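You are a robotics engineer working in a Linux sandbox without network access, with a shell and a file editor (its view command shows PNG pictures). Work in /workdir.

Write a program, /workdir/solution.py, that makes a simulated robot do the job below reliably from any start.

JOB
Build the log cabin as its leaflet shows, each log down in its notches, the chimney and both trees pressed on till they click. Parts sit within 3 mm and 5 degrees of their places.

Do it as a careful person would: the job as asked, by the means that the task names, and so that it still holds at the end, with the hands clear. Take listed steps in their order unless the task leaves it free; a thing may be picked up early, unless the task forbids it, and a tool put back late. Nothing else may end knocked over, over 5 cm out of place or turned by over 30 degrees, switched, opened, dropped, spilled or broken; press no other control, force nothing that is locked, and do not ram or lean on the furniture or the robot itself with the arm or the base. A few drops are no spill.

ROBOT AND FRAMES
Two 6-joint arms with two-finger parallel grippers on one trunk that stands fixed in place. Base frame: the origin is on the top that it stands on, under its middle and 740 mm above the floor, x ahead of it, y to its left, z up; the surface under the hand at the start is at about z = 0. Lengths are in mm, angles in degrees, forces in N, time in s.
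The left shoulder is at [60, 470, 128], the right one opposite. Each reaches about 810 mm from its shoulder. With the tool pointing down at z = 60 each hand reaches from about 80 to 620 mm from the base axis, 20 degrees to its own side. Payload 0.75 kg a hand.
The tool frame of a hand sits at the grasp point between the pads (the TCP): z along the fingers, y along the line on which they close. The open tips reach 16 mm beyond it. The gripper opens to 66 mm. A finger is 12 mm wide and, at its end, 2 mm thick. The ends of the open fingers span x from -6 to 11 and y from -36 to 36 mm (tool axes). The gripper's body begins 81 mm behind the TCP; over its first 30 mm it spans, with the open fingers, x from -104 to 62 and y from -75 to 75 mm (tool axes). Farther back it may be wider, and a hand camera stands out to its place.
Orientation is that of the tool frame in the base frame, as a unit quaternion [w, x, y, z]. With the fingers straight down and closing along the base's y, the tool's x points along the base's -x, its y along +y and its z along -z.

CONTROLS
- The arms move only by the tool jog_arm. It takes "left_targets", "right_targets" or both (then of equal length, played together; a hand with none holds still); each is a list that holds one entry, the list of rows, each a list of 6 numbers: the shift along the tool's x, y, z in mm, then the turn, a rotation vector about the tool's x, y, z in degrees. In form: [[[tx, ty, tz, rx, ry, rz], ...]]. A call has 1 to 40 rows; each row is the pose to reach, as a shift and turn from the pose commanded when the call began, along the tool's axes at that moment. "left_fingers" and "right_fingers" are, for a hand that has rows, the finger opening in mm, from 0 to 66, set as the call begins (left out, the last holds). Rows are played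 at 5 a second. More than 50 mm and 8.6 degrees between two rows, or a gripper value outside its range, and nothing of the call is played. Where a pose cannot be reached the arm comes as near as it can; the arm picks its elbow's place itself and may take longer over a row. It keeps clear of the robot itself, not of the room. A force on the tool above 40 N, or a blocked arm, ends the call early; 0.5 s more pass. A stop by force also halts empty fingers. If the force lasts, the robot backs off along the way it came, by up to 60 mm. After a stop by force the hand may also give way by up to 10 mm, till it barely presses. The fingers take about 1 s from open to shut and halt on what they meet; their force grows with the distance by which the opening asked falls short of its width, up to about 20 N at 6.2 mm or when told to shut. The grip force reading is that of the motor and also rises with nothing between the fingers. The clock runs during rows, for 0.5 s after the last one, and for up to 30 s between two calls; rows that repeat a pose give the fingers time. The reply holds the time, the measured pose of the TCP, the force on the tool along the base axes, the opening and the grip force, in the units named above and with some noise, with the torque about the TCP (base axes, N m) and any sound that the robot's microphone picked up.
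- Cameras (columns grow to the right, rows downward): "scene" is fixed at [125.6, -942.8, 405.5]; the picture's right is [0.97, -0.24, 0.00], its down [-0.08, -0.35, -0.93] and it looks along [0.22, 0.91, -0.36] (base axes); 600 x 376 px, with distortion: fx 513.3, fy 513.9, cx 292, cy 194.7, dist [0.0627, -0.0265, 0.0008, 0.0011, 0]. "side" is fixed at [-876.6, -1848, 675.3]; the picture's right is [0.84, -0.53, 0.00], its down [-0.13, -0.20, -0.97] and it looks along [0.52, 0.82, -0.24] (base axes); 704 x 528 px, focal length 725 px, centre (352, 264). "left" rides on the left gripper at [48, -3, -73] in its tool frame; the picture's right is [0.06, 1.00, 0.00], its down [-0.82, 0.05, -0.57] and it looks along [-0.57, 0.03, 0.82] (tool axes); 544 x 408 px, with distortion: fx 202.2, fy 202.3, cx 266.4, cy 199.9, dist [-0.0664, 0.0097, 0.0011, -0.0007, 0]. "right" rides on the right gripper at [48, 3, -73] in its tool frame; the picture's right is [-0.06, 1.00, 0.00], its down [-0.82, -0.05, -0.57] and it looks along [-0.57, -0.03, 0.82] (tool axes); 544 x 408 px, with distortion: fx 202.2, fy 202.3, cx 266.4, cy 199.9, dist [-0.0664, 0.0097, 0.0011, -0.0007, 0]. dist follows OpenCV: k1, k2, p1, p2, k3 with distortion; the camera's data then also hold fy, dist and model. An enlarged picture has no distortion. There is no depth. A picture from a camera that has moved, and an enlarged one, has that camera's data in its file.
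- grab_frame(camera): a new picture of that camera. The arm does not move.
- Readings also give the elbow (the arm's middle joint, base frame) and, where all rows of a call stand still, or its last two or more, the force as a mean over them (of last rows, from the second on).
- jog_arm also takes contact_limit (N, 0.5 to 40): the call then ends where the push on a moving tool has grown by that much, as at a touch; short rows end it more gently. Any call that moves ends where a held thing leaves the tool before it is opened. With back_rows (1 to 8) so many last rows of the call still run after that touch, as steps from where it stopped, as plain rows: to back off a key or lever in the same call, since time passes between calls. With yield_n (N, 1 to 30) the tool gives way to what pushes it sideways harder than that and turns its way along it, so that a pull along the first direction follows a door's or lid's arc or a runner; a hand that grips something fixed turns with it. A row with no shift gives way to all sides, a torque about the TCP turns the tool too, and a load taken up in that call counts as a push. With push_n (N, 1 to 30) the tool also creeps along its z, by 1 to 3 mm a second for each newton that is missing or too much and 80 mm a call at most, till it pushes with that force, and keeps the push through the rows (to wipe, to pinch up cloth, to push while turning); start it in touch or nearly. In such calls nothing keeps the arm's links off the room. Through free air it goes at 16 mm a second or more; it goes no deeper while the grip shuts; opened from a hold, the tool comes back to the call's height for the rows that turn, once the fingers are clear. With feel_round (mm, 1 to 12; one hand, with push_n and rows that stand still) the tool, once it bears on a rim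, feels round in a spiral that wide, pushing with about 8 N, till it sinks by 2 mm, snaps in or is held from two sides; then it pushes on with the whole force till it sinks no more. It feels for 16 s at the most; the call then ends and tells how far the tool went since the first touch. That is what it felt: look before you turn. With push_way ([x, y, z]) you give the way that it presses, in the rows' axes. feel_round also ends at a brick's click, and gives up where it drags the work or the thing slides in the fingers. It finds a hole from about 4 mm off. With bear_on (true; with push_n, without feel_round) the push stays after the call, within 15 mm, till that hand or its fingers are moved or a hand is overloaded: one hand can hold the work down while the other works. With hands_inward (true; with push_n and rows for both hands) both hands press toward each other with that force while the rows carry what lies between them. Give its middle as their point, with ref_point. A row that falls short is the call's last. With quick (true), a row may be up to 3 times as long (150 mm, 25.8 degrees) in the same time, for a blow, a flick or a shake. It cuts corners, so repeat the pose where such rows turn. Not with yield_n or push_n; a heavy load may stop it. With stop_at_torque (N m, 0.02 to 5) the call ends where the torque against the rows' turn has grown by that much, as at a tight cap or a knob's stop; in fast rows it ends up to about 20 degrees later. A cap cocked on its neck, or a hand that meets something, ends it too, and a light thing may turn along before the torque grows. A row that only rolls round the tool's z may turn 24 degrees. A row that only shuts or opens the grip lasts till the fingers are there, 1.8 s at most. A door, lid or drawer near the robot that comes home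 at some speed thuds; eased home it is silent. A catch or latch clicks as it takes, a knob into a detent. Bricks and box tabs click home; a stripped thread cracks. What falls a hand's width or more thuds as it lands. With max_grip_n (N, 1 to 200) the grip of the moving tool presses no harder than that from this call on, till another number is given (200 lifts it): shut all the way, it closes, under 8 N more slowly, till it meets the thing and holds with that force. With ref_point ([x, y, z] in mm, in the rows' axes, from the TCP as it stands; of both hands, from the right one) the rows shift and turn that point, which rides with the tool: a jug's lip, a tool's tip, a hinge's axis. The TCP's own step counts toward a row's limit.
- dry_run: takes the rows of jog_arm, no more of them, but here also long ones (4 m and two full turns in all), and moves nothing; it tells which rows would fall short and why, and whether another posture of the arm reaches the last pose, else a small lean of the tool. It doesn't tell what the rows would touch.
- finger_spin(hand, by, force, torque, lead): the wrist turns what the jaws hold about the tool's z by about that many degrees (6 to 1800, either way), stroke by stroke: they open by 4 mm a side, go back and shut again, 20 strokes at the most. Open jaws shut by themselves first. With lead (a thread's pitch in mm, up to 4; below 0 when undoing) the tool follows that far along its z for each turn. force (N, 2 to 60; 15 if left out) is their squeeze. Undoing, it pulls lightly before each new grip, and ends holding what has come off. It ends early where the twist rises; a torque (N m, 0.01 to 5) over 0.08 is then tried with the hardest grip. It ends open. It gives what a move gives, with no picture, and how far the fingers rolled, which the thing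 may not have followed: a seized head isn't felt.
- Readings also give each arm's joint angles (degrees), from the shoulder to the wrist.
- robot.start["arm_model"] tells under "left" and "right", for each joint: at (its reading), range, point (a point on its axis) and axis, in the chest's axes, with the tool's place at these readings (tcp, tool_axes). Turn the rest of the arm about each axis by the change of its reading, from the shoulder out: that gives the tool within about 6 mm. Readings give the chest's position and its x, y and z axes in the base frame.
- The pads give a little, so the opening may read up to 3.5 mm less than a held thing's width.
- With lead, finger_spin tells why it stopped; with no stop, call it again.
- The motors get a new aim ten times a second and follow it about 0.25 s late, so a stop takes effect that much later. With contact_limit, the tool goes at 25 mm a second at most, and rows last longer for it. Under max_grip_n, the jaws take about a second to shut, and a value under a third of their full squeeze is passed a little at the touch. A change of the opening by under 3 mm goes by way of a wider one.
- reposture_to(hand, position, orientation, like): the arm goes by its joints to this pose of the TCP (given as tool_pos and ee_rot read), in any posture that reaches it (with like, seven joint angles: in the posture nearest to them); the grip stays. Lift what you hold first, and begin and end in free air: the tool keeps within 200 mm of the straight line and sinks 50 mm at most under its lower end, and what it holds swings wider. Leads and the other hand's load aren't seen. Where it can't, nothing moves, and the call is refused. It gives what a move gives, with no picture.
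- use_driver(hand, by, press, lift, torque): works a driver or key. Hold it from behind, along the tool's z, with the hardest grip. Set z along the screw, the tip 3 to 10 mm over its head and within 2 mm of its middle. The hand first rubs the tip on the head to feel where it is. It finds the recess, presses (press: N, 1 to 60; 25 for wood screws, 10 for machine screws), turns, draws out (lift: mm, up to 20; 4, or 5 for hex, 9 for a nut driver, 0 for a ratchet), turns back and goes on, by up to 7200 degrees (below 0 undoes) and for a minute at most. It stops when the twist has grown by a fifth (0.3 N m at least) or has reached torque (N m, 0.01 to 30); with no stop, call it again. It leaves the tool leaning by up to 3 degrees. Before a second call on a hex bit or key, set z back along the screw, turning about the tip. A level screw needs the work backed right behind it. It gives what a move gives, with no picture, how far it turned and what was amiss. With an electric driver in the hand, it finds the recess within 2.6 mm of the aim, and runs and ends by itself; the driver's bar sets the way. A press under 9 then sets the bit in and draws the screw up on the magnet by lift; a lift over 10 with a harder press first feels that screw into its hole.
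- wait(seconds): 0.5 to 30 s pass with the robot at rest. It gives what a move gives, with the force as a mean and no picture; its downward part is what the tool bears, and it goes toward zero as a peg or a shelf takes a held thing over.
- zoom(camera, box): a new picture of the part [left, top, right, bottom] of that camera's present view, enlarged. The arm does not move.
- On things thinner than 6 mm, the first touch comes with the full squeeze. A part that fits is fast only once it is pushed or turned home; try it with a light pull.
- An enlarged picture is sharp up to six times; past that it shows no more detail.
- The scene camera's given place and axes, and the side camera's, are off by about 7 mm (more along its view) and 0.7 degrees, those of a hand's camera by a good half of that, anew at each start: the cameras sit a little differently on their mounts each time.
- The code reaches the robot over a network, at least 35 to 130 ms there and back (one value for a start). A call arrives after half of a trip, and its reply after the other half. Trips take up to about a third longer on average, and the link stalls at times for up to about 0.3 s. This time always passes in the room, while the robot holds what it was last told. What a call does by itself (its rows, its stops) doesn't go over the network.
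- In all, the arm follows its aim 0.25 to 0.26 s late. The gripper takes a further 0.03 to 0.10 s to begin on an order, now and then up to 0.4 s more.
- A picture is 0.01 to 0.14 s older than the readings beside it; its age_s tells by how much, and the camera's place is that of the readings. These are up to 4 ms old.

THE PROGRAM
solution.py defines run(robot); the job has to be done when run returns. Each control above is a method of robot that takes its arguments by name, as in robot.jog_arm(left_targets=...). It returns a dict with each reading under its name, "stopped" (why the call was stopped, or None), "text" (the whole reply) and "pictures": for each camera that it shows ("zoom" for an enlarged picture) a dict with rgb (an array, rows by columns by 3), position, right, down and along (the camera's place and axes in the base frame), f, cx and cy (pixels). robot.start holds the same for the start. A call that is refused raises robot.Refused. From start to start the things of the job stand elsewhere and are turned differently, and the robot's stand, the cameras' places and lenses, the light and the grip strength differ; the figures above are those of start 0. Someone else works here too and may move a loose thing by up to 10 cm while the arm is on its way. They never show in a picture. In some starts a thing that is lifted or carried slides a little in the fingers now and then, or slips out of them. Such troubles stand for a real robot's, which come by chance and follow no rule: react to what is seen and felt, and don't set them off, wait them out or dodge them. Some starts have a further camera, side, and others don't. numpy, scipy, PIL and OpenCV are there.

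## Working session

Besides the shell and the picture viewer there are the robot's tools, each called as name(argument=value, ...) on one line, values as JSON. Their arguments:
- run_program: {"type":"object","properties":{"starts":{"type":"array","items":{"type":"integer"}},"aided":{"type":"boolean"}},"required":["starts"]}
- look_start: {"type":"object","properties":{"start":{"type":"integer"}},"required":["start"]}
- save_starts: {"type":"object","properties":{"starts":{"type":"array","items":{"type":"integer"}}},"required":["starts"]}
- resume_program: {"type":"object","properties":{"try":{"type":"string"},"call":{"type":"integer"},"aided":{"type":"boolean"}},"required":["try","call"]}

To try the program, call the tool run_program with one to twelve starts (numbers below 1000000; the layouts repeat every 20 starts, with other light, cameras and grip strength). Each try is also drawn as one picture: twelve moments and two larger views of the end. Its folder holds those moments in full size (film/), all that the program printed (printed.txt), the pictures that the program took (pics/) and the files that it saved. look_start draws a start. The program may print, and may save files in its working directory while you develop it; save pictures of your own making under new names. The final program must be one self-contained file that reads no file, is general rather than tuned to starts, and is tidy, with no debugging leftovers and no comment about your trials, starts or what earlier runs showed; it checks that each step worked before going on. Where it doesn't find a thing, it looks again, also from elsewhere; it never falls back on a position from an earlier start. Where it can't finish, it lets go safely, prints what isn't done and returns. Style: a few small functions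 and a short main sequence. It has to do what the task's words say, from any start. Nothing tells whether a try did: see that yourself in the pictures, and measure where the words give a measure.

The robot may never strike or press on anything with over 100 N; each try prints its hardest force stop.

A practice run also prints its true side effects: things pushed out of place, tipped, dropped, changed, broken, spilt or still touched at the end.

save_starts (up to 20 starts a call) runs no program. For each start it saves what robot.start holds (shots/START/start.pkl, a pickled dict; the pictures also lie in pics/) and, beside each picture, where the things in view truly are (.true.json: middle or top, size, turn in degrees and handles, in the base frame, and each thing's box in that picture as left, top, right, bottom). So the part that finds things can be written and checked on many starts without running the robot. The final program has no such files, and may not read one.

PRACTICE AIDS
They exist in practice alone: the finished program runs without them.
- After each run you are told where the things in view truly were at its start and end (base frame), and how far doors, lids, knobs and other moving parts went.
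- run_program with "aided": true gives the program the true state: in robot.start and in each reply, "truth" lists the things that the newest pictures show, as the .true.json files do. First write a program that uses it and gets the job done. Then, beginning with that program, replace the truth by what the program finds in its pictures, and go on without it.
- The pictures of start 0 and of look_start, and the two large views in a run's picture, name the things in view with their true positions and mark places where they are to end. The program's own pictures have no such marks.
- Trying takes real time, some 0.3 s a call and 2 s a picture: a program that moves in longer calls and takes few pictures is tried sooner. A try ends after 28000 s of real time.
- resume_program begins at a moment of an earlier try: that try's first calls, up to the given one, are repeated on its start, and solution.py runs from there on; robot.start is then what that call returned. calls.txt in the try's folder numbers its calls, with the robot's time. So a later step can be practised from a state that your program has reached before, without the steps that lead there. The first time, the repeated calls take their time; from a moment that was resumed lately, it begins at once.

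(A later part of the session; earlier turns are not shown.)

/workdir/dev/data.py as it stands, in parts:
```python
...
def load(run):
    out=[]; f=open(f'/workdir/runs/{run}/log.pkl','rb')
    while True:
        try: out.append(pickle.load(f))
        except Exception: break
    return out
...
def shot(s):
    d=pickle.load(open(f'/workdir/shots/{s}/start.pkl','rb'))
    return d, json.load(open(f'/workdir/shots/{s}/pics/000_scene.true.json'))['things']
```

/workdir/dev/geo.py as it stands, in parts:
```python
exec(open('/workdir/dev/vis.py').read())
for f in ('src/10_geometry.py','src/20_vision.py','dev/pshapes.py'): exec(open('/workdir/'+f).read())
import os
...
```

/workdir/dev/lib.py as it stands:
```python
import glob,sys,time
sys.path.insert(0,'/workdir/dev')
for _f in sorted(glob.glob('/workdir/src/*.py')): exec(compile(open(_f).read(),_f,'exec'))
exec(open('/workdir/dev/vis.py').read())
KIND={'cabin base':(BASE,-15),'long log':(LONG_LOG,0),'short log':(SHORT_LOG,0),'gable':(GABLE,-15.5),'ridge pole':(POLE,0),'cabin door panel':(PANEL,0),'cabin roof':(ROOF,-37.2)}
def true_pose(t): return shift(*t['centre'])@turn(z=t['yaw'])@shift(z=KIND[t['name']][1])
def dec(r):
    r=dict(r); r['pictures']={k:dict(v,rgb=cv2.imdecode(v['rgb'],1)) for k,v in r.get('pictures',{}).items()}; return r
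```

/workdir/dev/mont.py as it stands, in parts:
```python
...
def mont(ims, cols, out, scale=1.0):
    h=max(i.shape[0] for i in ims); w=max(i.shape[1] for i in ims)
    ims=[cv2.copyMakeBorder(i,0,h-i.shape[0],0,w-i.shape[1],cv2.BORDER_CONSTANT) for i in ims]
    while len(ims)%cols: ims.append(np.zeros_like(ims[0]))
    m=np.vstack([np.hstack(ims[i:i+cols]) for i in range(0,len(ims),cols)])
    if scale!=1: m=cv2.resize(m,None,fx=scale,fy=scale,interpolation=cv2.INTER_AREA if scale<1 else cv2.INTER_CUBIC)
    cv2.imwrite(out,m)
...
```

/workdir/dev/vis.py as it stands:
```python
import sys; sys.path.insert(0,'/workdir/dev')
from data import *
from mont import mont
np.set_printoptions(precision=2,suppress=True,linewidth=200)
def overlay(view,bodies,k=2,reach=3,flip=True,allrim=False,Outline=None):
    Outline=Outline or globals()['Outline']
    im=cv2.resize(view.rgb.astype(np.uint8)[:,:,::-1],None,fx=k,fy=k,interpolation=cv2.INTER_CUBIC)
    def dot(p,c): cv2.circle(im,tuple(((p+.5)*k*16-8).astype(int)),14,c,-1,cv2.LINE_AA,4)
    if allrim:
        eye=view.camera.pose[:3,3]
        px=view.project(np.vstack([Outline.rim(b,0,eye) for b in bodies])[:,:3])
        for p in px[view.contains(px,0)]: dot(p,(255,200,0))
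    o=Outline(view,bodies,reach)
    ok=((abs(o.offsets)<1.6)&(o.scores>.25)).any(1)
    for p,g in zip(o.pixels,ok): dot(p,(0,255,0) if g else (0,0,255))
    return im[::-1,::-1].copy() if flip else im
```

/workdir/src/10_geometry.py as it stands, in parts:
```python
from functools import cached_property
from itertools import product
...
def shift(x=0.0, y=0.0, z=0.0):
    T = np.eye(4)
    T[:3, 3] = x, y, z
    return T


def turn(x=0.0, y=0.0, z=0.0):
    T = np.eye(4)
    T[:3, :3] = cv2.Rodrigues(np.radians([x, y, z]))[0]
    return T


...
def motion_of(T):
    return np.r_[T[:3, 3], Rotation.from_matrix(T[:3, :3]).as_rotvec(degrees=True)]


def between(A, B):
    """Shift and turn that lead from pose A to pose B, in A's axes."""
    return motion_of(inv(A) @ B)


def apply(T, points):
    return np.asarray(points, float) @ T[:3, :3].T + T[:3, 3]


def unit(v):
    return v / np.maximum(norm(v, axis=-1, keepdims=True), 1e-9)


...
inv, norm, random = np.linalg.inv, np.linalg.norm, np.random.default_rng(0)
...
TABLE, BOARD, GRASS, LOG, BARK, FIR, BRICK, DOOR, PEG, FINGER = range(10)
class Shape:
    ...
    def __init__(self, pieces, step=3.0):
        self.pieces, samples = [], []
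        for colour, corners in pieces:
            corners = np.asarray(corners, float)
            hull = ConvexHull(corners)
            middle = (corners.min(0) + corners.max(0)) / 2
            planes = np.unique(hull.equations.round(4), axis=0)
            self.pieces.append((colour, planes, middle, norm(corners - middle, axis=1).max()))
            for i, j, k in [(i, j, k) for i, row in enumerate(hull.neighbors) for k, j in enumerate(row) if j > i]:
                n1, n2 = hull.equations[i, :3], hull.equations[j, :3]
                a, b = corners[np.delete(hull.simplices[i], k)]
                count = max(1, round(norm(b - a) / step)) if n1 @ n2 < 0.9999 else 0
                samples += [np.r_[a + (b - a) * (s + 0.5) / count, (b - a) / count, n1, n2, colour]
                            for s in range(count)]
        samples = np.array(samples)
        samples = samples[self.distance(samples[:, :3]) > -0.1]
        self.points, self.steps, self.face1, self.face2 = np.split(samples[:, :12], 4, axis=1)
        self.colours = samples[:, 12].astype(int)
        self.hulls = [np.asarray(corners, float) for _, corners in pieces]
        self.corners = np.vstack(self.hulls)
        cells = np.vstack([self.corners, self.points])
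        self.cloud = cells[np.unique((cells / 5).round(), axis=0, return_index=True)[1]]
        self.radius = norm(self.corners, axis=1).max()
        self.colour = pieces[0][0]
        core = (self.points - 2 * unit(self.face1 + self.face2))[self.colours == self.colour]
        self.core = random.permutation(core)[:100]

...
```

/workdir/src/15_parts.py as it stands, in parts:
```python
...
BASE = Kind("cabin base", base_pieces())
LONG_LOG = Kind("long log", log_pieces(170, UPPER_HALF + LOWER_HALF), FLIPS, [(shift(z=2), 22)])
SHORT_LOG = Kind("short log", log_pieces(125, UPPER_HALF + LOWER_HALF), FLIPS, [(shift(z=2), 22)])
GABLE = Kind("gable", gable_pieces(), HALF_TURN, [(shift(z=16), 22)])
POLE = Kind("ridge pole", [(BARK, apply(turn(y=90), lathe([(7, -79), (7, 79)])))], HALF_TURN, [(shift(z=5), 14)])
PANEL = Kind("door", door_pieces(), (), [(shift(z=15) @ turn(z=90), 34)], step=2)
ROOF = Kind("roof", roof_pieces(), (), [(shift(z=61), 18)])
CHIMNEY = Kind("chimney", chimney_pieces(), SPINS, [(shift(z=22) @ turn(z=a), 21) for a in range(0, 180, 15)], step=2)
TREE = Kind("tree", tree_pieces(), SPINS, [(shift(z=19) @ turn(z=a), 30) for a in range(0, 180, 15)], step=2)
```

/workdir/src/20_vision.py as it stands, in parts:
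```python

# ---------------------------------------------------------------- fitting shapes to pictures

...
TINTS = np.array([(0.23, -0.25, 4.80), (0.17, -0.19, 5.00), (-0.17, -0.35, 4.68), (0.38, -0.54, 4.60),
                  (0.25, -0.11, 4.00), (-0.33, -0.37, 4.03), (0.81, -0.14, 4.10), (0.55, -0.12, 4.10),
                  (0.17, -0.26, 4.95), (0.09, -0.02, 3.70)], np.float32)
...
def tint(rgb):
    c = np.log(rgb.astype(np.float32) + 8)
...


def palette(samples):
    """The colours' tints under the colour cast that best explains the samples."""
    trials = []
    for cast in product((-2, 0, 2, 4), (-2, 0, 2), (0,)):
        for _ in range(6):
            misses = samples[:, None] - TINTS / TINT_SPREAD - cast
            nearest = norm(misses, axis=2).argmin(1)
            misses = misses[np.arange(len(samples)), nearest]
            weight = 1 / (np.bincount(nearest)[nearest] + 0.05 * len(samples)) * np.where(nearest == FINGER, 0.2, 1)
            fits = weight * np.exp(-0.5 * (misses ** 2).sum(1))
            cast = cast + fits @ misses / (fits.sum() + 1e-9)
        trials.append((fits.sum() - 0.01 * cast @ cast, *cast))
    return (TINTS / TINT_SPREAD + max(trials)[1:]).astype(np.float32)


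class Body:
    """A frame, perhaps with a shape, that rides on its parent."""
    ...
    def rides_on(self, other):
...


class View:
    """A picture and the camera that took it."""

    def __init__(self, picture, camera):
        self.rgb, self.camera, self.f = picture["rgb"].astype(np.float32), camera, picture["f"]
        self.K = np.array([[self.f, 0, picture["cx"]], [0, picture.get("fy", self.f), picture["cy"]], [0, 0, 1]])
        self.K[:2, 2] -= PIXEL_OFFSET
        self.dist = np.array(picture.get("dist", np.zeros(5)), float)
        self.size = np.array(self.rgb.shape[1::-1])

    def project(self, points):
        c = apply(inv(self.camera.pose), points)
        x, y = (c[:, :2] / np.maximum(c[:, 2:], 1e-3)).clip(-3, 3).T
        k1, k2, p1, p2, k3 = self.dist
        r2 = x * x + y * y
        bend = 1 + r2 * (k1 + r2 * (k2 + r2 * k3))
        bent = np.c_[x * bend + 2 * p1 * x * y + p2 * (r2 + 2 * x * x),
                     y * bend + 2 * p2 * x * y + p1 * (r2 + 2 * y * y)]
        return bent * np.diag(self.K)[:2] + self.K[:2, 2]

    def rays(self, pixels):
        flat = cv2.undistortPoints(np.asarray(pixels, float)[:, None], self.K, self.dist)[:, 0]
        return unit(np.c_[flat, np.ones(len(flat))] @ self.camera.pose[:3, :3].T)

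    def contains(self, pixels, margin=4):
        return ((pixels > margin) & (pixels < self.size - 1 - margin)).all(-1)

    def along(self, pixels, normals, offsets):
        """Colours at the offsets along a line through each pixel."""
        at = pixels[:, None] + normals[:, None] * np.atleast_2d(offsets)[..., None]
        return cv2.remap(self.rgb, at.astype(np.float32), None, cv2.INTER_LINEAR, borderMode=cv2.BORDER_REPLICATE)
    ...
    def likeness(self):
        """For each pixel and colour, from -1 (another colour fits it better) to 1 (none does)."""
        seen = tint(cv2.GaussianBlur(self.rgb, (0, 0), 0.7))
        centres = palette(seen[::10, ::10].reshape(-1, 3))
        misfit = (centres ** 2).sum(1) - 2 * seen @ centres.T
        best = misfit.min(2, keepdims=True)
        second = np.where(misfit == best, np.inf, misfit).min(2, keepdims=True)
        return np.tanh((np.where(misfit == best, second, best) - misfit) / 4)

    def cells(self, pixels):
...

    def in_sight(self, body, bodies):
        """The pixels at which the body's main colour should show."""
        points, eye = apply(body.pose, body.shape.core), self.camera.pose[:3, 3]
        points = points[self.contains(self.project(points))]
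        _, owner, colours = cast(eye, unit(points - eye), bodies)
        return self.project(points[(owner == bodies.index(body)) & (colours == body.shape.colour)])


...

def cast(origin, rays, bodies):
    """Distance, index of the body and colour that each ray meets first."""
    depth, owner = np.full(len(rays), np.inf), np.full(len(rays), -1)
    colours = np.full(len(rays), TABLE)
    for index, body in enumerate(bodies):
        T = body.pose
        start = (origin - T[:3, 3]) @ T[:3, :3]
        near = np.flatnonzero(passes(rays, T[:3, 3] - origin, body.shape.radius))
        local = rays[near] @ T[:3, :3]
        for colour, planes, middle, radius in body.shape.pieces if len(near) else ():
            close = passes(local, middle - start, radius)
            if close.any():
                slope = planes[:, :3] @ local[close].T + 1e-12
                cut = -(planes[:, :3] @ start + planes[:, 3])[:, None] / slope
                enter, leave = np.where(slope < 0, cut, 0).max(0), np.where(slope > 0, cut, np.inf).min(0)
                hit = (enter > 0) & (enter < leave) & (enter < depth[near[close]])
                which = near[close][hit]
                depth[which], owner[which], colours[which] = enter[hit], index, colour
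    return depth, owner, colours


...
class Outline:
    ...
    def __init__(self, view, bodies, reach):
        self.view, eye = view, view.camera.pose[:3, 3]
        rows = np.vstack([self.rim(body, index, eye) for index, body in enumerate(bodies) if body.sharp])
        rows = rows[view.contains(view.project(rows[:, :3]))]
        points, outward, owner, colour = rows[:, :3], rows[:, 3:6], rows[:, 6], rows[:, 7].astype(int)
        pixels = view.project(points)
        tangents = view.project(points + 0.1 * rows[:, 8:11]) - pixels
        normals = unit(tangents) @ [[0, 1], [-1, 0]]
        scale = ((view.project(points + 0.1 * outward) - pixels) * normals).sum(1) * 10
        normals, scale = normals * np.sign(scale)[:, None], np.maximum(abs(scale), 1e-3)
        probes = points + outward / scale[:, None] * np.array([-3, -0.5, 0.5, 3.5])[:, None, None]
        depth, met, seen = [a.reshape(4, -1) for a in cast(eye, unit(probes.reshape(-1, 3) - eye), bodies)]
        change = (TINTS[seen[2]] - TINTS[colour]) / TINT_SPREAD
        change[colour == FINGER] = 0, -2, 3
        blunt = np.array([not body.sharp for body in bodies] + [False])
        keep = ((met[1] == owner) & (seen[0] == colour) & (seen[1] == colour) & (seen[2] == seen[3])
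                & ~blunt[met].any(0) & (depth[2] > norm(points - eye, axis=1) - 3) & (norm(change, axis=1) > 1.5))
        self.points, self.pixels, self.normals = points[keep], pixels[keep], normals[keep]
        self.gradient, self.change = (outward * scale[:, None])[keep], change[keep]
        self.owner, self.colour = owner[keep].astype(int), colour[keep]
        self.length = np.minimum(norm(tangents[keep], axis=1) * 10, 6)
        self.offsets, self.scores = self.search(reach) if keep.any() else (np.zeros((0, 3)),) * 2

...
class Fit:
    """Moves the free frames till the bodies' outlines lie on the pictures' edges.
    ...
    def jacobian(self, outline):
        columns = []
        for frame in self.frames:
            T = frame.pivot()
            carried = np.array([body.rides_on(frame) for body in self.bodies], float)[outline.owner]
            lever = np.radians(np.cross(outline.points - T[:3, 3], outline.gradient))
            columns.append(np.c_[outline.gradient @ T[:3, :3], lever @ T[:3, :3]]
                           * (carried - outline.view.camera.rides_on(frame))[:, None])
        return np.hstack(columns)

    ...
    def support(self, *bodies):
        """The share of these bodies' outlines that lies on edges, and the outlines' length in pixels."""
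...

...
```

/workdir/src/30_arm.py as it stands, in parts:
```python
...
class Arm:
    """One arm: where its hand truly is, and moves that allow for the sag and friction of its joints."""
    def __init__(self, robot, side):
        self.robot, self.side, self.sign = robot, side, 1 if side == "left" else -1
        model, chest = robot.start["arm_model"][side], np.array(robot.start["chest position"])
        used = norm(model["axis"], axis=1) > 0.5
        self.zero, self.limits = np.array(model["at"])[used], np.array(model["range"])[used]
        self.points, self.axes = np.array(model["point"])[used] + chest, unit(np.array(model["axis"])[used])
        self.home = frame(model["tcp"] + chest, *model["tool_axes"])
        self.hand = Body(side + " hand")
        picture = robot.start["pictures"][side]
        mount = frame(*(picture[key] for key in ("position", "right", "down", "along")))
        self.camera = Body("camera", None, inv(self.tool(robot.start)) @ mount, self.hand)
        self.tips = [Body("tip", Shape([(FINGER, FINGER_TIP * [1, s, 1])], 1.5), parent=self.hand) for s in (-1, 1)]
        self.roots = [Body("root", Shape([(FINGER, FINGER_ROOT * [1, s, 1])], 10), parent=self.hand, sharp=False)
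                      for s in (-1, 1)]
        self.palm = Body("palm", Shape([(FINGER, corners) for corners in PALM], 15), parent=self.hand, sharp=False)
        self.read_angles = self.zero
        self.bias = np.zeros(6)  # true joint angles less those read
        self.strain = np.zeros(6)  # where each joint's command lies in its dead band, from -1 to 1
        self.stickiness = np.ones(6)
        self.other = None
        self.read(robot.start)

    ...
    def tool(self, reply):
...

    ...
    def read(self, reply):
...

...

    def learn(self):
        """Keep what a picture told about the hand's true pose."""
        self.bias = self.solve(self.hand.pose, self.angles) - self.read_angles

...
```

View /tmp/m.png

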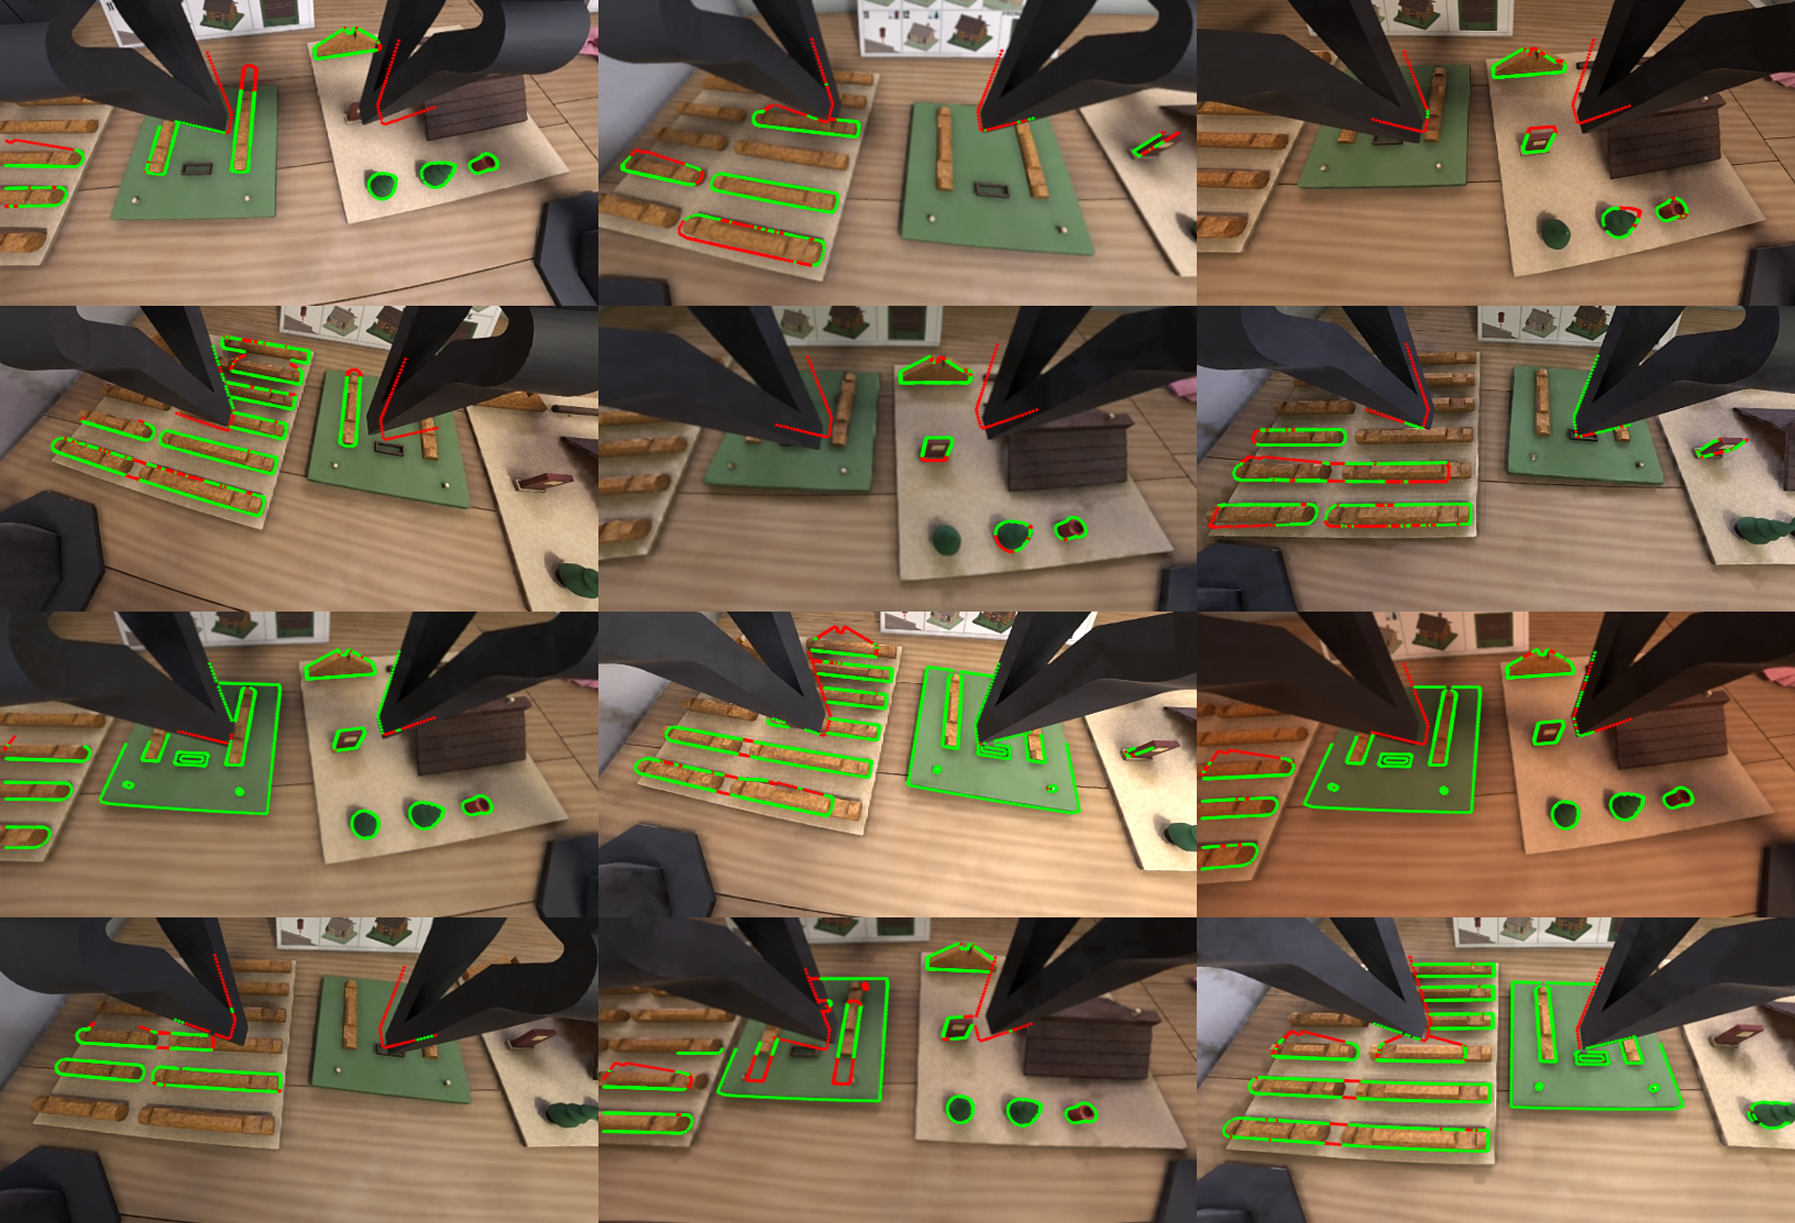

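```bash
cd /workdir && python3 - <<'E'
p='src/20_vision.py'; s=open(p).read()
a=s.index('class View:'); b=s.index('    def project(self')
s=s[:a]+'''class View:
    """A picture, the camera that took it and the grippers that may show in it."""

    def __init__(self, picture, camera, grippers, colours):
        self.rgb, self.camera, self.grippers, self.colours = np.float32(picture["rgb"]), camera, grippers, colours
        f = picture["f"]
        self.K = np.array([[f, 0, picture["cx"] - 0.5], [0, picture.get("fy", f), picture["cy"] - 0.5], [0, 0, 1]])
        self.dist = np.array(picture.get("dist", np.zeros(5)), float)
        self.size = np.array(self.rgb.shape[1::-1])

    @property
    def eye(self):
        return self.camera.pose[:3, 3]

    def frozen(self):
        """The same view on a hand of its own, so that it stays valid when the arms move on."""
        view, live = copy(self), self.camera.parent
        hand = Body("hand", None, live.pose)
        view.camera = Body("camera", None, self.camera.local, hand)
        view.grippers = [Body(b.name, b.shape, inv(live.pose) @ b.pose, hand, sharp=False) for b in self.grippers]
        return view

'''+s[b:]
s=s.replace('''        seen = tint(cv2.GaussianBlur(self.rgb, (0, 0), 0.7))
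        centres = palette(seen[::10, ::10].reshape(-1, 3))
        misfit = (centres ** 2).sum(1) - 2 * seen @ centres.T
''','''        misfit = (self.colours ** 2).sum(1) - 2 * tint(cv2.GaussianBlur(self.rgb, (0, 0), 0.7)) @ self.colours.T
''')
s=s.replace('''def palette(samples):
    """The colours' tints under the colour cast that best explains the samples."""
    trials = []
''','''def palette(rgb):
    """The colours' tints under the colour cast that best explains the picture."""
    samples, trials = tint(cv2.blur(rgb, (3, 3))[::10, ::10]).reshape(-1, 3), []
''')
a=s.index('    def in_sight'); b=s.index('def cast(')
s=s[:a]+'''    def in_sight(self, bodies):
        """Points of the bodies at which their main colour should show, and the index of each one's body."""
        points = np.vstack([apply(body.pose, body.shape.core) for body in bodies])
        index = np.repeat(range(len(bodies)), [len(body.shape.core) for body in bodies])
        _, owner, colours = cast(self.eye, unit(points - self.eye), bodies + self.grippers)
        main = np.array([body.shape.colour for body in bodies])[index]
        shows = self.contains(self.project(points)) & (owner == index) & (colours == main)
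        return points[shows], index[shows]


'''+s[b:]
s=s.replace('''        self.view, eye = view, view.camera.pose[:3, 3]
''','''        self.view, self.bodies, eye = view, bodies + view.grippers, view.eye
''')
s=s.replace("for index, body in enumerate(bodies) if body.sharp])","for index, body in enumerate(self.bodies) if body.sharp])")
s=s.replace("unit(probes.reshape(-1, 3) - eye), bodies)]","unit(probes.reshape(-1, 3) - eye), self.bodies)]")
s=s.replace("blunt = np.array([not body.sharp for body in bodies] + [False])","blunt = np.array([not body.sharp for body in self.bodies] + [False])")
s=s.replace("carried = np.array([body.rides_on(frame) for body in self.bodies], float)","carried = np.array([body.rides_on(frame) for body in outline.bodies], float)")
open(p,'w').write(s)
p='src/10_geometry.py'; s=open(p).read()
s=s.replace("from functools","from copy import copy\nfrom functools",1)
open(p,'w').write(s)
p='src/30_arm.py'; s=open(p).read()
s=s.replace('''        self.camera = Body("camera", None, inv(self.tool(robot.start)) @ mount, self.hand)
''','''        self.camera = Body("camera", None, inv(self.tool(robot.start)) @ mount, self.hand)
        self.colours = palette(picture["rgb"])
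''')
s=s.replace('''    def learn(self):''','''    def view(self, picture):
        return View(picture, self.camera, self.gripper + self.other.gripper, self.colours)

    def learn(self):''')
open(p,'w').write(s)
E
cat > src/25_search.py <<'E'


# ---------------------------------------------------------------- finding parts

CROSS = cv2.getStructuringElement(cv2.MORPH_CROSS, (3, 3))
FLOOR = 9  # midway between the table and the top of the base plate


def in_work_area(points):
    return (points[..., 0] > 80) & (points[..., 0] < 640) & (abs(points[..., 1]) < 640)


def jiggled(poses, middle, spread):
    """The poses, shifted and turned at random about a point that rides on them."""
    moves, poses = random.normal(size=(len(poses), 6)) * spread, poses.copy()
    turned = Rotation.from_rotvec(moves[:, 3:], degrees=True).as_matrix() @ poses[:, :3, :3]
    poses[:, :3, 3] += moves[:, :3] + (poses[:, :3, :3] - turned) @ middle
    poses[:, :3, :3] = turned
    return poses


def climb(score, poses, middle, spread, rounds=9):
    """The best scoring pose that ever smaller random steps from the given ones lead to."""
    for scale in np.geomspace(1, 0.04, rounds):
        poses = np.vstack([poses, jiggled(random.choice(poses, 200), middle, np.multiply(spread, scale))])
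        poses = poses[np.argsort(-score(poses))[:20]]
    return poses[0]


def moved(points, poses):
    return (points @ poses[:, :3, :3].transpose(0, 2, 1) + poses[:, None, :3, 3]).reshape(-1, 3)


def aim(view, bodies, spread):
    """Turn the view's hand about its camera till the bodies lie on patches of their colours."""
    points, index = view.in_sight(bodies)
    if len(points) < 30:
        return
    some = random.permutation(len(points))[:300]
    points, colours = points[some], np.array([body.shape.colour for body in bodies])[index[some]]

    def score(poses):
        pixels = view.project(moved(points, poses)).reshape(len(poses), -1, 2)
        row, column = view.cells(pixels)
        shows = view.contains(pixels, 0) & (view.likeness[row, column, FINGER] < 0)
        angles = np.degrees(Rotation.from_matrix(poses[:, :3, :3]).magnitude())
        return np.where(shows, view.likeness[row, column, colours], 0.5).mean(1) - 0.01 * (angles / spread) ** 2

    hand = view.camera.parent
    hand.local = inv(climb(score, np.eye(4)[None], view.eye, [0, 0, 0, spread, spread, spread], 5)) @ hand.local


class Search:
    """Looks in views for patches of a part's colour and shape that no known body accounts for."""

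    def __init__(self, views, bodies):
        self.views = views
        self.rays = [view.rays(np.mgrid[1:view.size[0] + 2:3, 1:view.size[1] + 2:3].T.reshape(-1, 2)) for view in views]
        self.depth = [np.full((view.size[::-1] + 3) // 3, np.inf) for view in views]
        self.taken = [np.zeros(depth.shape + (len(TINTS),), bool) for depth in self.depth]
        self.account_for(bodies)

    def account_for(self, bodies):
        for view, rays, depth, taken in zip(self.views, self.rays, self.depth, self.taken):
            met, _, colours = [a.reshape(depth.shape) for a in cast(view.eye, rays, bodies + view.grippers)]
            for colour in np.unique(colours[met < depth]):
                taken[..., colour] |= cv2.dilate(np.uint8((met < depth) & (colours == colour)), CROSS) > 0
            np.minimum(depth, met, out=depth)

    def score(self, shape, poses):
        """From -1 to 1: how well the shape at each pose lies on patches of its colour."""
        points, total, count = moved(shape.core, poses), 0, 0
        for view, depth, taken in zip(self.views, self.depth, self.taken):
            pixels = view.project(points)
            row, column = view.cells(pixels)
            shows = view.contains(pixels, 0) & (norm(points - view.eye, axis=1) < depth[row // 3, column // 3] + 5)
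            likeness = np.minimum(view.likeness[row, column, shape.colour], ~taken[row // 3, column // 3, shape.colour])
            total, count = total + shows * likeness, count + shows
        return (total / np.maximum(count, 1)).reshape(len(poses), -1).mean(1)

    def guesses(self, shape, rests, count=600):
        lines = []
        for view, rays, taken in zip(self.views, self.rays, self.taken):
            rows, columns = np.nonzero(cv2.erode(view.likeness[..., shape.colour], CROSS)[1::3, 1::3] > 0.3)
            free = rays.reshape(*taken.shape[:2], 3)[rows, columns][~taken[rows, columns][:, [shape.colour, FINGER]].any(1)]
            lines.append(np.c_[np.tile(view.eye, (len(free), 1)), free / np.minimum(free[:, 2:], -0.01)])
        lines = np.vstack(lines)
        lines = lines[in_work_area(lines[:, :3] - lines[:, 3:] * (lines[:, 2:3] - 30))]
        if not len(lines):
            return []
        eyes, rays = np.split(random.choice(lines, count), 2, axis=1)
        poses = jiggled(random.choice(rests, count), shape.middle, [0, 0, 0, 0, 0, 360])
        middles = moved(shape.middle, poses)
        poses[:, :3, 3] += eyes + rays * (middles - eyes)[:, 2:] - middles
        return poses

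    def find(self, shape, rests):
        """The best pose among those that differ from the given ones by a level shift and turn, and its score."""
        poses, score, size = self.guesses(shape, rests), partial(self.score, shape), shape.radius / 4
        if not len(poses):
            return None, -1
        best = climb(score, poses[np.argsort(-score(poses))[:20]], shape.middle, [size, size, 0, 0, 0, 20])
        return best, score(best[None])[0]
E
sed -i 's/^from functools import cached_property/from functools import cached_property, partial/; s/^        self.core = random.permutation(core)\[:100\]/        self.core, self.middle = random.permutation(core)[:100], core.mean(0)/' src/10_geometry.py
cat > /tmp/d1.py <<'E'
exec(open('/workdir/dev/lib.py').read())
ims=[]
for s in map(int,sys.argv[1:]):
    L=[(n,k,dec(r)) for n,k,r in load(f'008_start{s}')]
    class Rb: start=L[0][2]
    t=time.time()
    arms={c:Arm(Rb,c) for c in('left','right')}; arms['left'].other=arms['right']; arms['right'].other=arms['left']
    for c,arm in arms.items():
        vs=[arm.view(r['pictures'][c]) for n,k,r in L if c in r['pictures']]
        for v in vs: v.grippers=[]
        m0=arm.camera.local
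        f=Fit(vs,arm.gripper,{arm.camera:[4,4,4,.3,.3,.3]},(24,12,6,3)); print(s,c,'mount',between(m0,arm.camera.local),np.array(f.support(*arm.tips)))
    views=[]
    for i,(n,k,r) in enumerate(L):
        if n=='jog_arm':
            for a in arms.values(): a.read(r)
        for c in arms:
            if c in r['pictures']: views.append(arms[c].view(r['pictures'][c]).frozen())
    v0=views[6]
    pose,sc=Search([v0],[]).find(BASE.shape,[np.eye(4)])
    tr=[]
    for a in (0,90,180,270):
        v=v0.frozen(); b=Body('base',BASE.shape,pose@turn(z=a))
        f=Fit([v],[b],{b:[30,30,.01,.01,.01,8],v.camera.parent:[6,6,6,3,3,3]},(16,12,6,3)); tr.append((f.support(b)[0],a,b))
    base=max(tr)[2]; bodies=[base]; out=[f'base {sc:.2f} {np.array([x[0] for x in tr])}']
    for v in views:
        aim(v,bodies,4); f=Fit([v],bodies,{v.camera.parent:[10,10,10,3,3,3]},(12,6,3)); out.append(f'{f.support(base)[0]:.2f}')
    for kind,cnt in [(ROOF,1),(LONG_LOG,6),(GABLE,2),(SHORT_LOG,4),(POLE,1),(TREE,2),(CHIMNEY,1),(PANEL,1)]:
        S=Search(views,bodies)
        for j in range(cnt+1):
            pose,sc=S.find(kind.shape,shift(z=FLOOR)@np.array(kind.rests))
            if sc<0.3: 
                out.append(f'({kind.name[:4]} {sc:.2f})'); break
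            b=Body(kind.name,kind.shape,pose); 
            f=Fit(views,bodies+[b],{b:[8,8,3,.5,.5,5]},(6,3))
            sup=f.support(b); sc2=S.score(kind.shape,b.pose[None])[0]
            out.append(f'{kind.name[:4]} {sc:.2f}/{sc2:.2f}/{sup[0]:.2f}')
            if j==cnt: out[-1]='('+out[-1]+')'; break
            bodies=bodies+[b]; S.account_for([b])
        Fit(views,bodies,{**{v.camera.parent:[4,4,4,1,1,1] for v in views},**{b:[3,3,2,.5,.5,3] for b in bodies[1:]}},(5,3))
    print(s,f'{time.time()-t:.1f}s',' '.join(out).replace('0.','.'))
    T=shot(s)[1]; W=true_pose(T[0])@inv(base.pose)
    print('  err',np.array([min(norm((W@b.pose)[:3,3]-true_pose(x)[:3,3]) for b in bodies if b.shape is KIND[x['name']][0].shape) for x in T]).round(0),motion_of(inv(base.pose)@true_pose(T[0])))
    ims+=[overlay(v,bodies,k=1,Outline=Outline)[130:] for v in views[2:]]
mont(ims[:9],3,'/tmp/m.png',1.1)
E
OMP_NUM_THREADS=1 python3 /tmp/d1.py 4 5 8
```

```text
4 left mount [ 2.84  1.17 -4.83 -0.05  0.   -0.25] [  0.98 975.17]
4 right mount [ -5.68   2.25 -11.27  -0.03  -0.09   0.23] [  0.95 877.45]Traceback (most recent call last):
  File "/tmp/d1.py", line 20, in <module>
    pose,sc=Search([v0],[]).find(BASE.shape,[np.eye(4)])
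            ~~~~~~~~~~~~~~~~~~~~^^^^^^^^^^^^^^^^^^^^^^^^
  File "/workdir/src/25_search.py", line 99, in find
    poses, score, size = self.guesses(shape, rests), partial(self.score, shape), shape.radius / 4
                         ~~~~~~~~~~~~^^^^^^^^^^^^^^
  File "/workdir/src/25_search.py", line 94, in guesses
    poses[:, :3, 3] += eyes + rays * (middles - eyes)[:, 2:] - middles
                                      ~~~~~~~~^~~~~~
ValueError: operands could not be broadcast together with shapes (360000,3) (600,3) 
```

View /tmp/m.png

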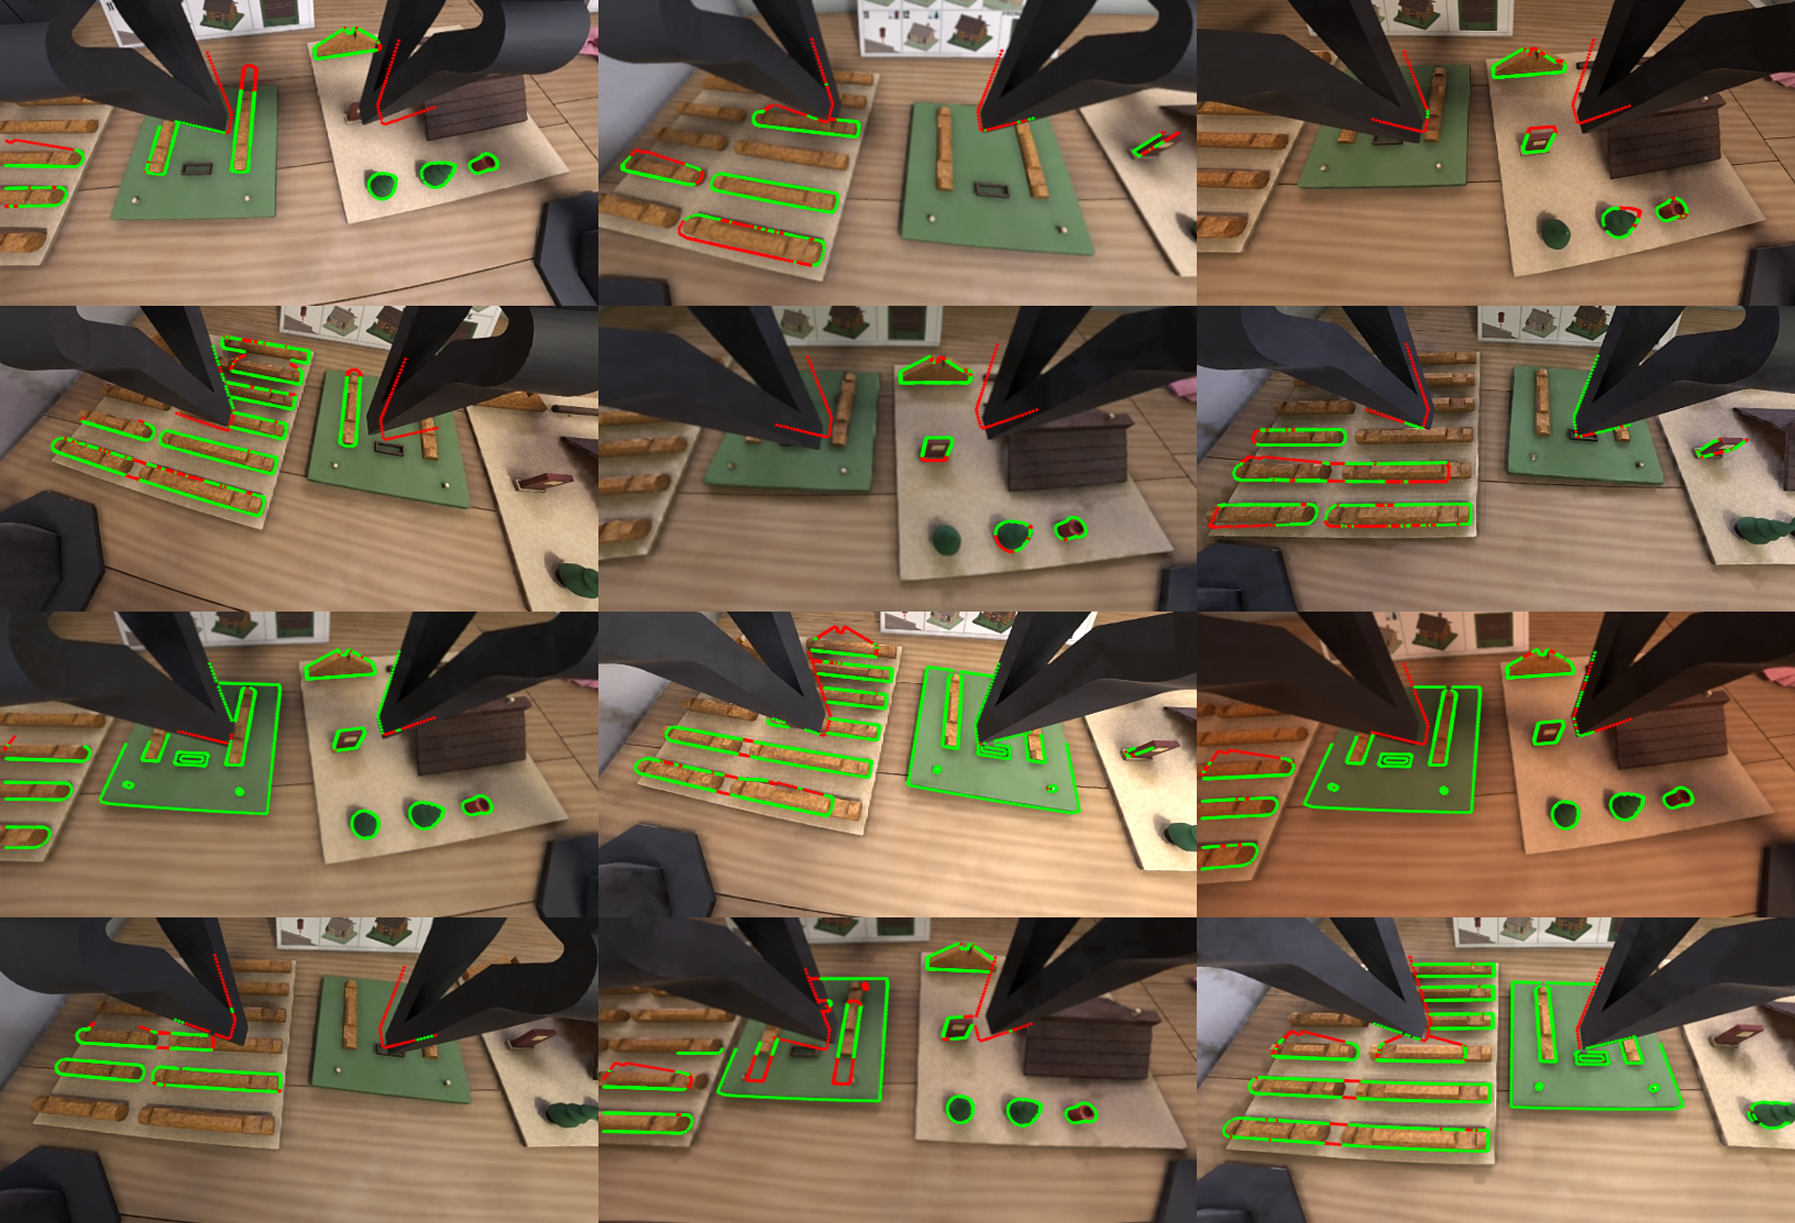

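```bash
cd /workdir && sed -i 's/middles = moved(shape.middle, poses)/middles = moved(shape.middle[None], poses)/' src/25_search.py && OMP_NUM_THREADS=1 python3 /tmp/d1.py 4 5 8
```

```text
4 left mount [ 2.84  1.17 -4.83 -0.05  0.   -0.25] [  0.98 975.17]
4 right mount [ -5.68   2.25 -11.27  -0.03  -0.09   0.23] [  0.95 877.45]
4 35.8s base .61 [.38 1.   .29 .71] .99 1.00 .94 1.00 1.00 1.00 1.00 .98 roof .84/.70/.64 (roof .05) long .95/.97/.87 long .91/.91/.94 long .95/.95/.96 long .72/.69/.47 long .92/.91/.90 long .86/.83/.97 (long .73/.72/1.00) gabl .92/.90/.91 gabl .88/.84/.80 (gabl .84/.81/.72) shor .97/.97/.92 shor 1.00/.99/.86 shor .99/.98/1.00 shor .95/.92/.95 (shor .13) ridg .64/.60/.99 (ridg .34/.22/.14) tree .84/.69/.99 tree .72/.71/.99 (tree -1.00) chim .75/.72/1.00 (chim -1.00) door .78/.59/.31 (door .41/.38/.80)
  err [  0.   3.   4.   4.  52.   3.   3.   5.   5.  51.   4. 165.   4.   5. 498.   4.] [11.98  2.16 -0.    0.    0.   -2.83]
5 left mount [-3.67 -0.44 -9.27 -0.01  0.01 -0.05] [  0.98 934.92]
5 right mount [-0.33  3.12  6.06 -0.03  0.06  0.1 ] [   0.88 1136.9 ]
5 34.0s base .59 [.37 1.   .35 .75] 1.00 1.00 .97 .99 .71 .98 1.00 .98 roof .80/.73/.18 (roof .09) long .87/.83/.93 long .88/.95/.91 long .75/.62/.47 long .87/.89/.93 long .85/.84/.93 long .82/.95/.93 (long .79/.79/.98) gabl .86/.84/.71 gabl .86/.82/.25 (gabl .67/.68/.59) shor .94/.97/.95 shor .96/.97/.96 shor .94/.97/.97 shor .74/.72/.57 (shor .95/.92/.93) ridg .34/.32/.14 (ridg .09) tree .46/.45/.76 tree .48/.40/.74 (tree -.11) (chim .28) door .37/.29/.83 (door -.05)
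  err [  0.   4.   3.   5.   6.   3.   3.  52.   5.  52.   1. 190. 439. 137.   2.   4.] [-13.89   9.89  -0.     0.    -0.     8.02]
8 left mount [ 4.35  4.12 -5.91 -0.1   0.09 -0.06] [  0.97 915.49]
8 right mount [-2.06 -0.94  4.74 -0.01 -0.12 -0.08] [   0.91 1193.18]
8 31.9s base .53 [.35 1.   .37 .68] 1.00 1.00 .97 1.00 1.00 .98 1.00 .96 roof .71/.67/.47 (roof .09) long .71/.69/.46 long .81/.88/.98 long .82/.92/.93 long .84/.88/.96 long .76/.85/.94 long .70/.65/.61 (long .80/.87/.95) gabl .99/.98/.95 gabl .82/.81/.70 (gabl .75/.77/.72) shor .90/.93/.88 shor .93/.97/.97 shor .99/.94/.96 shor .94/.96/.91 (shor .88/.94/.98) ridg .50/.48/.00 (ridg .18) tree .56/.55/.98 tree .54/.54/1.00 (tree -1.00) chim .81/.78/.99 (chim -.79) door .76/.70/.23 (door .48/.45/.89)
  err [   0.    4.    3.    5.   52.   52.    4.    5.    5.   53.    3.  202.    2. 1036.  503.    4.] [ 2.06 -8.7  -0.    0.   -0.   -1.25]
```

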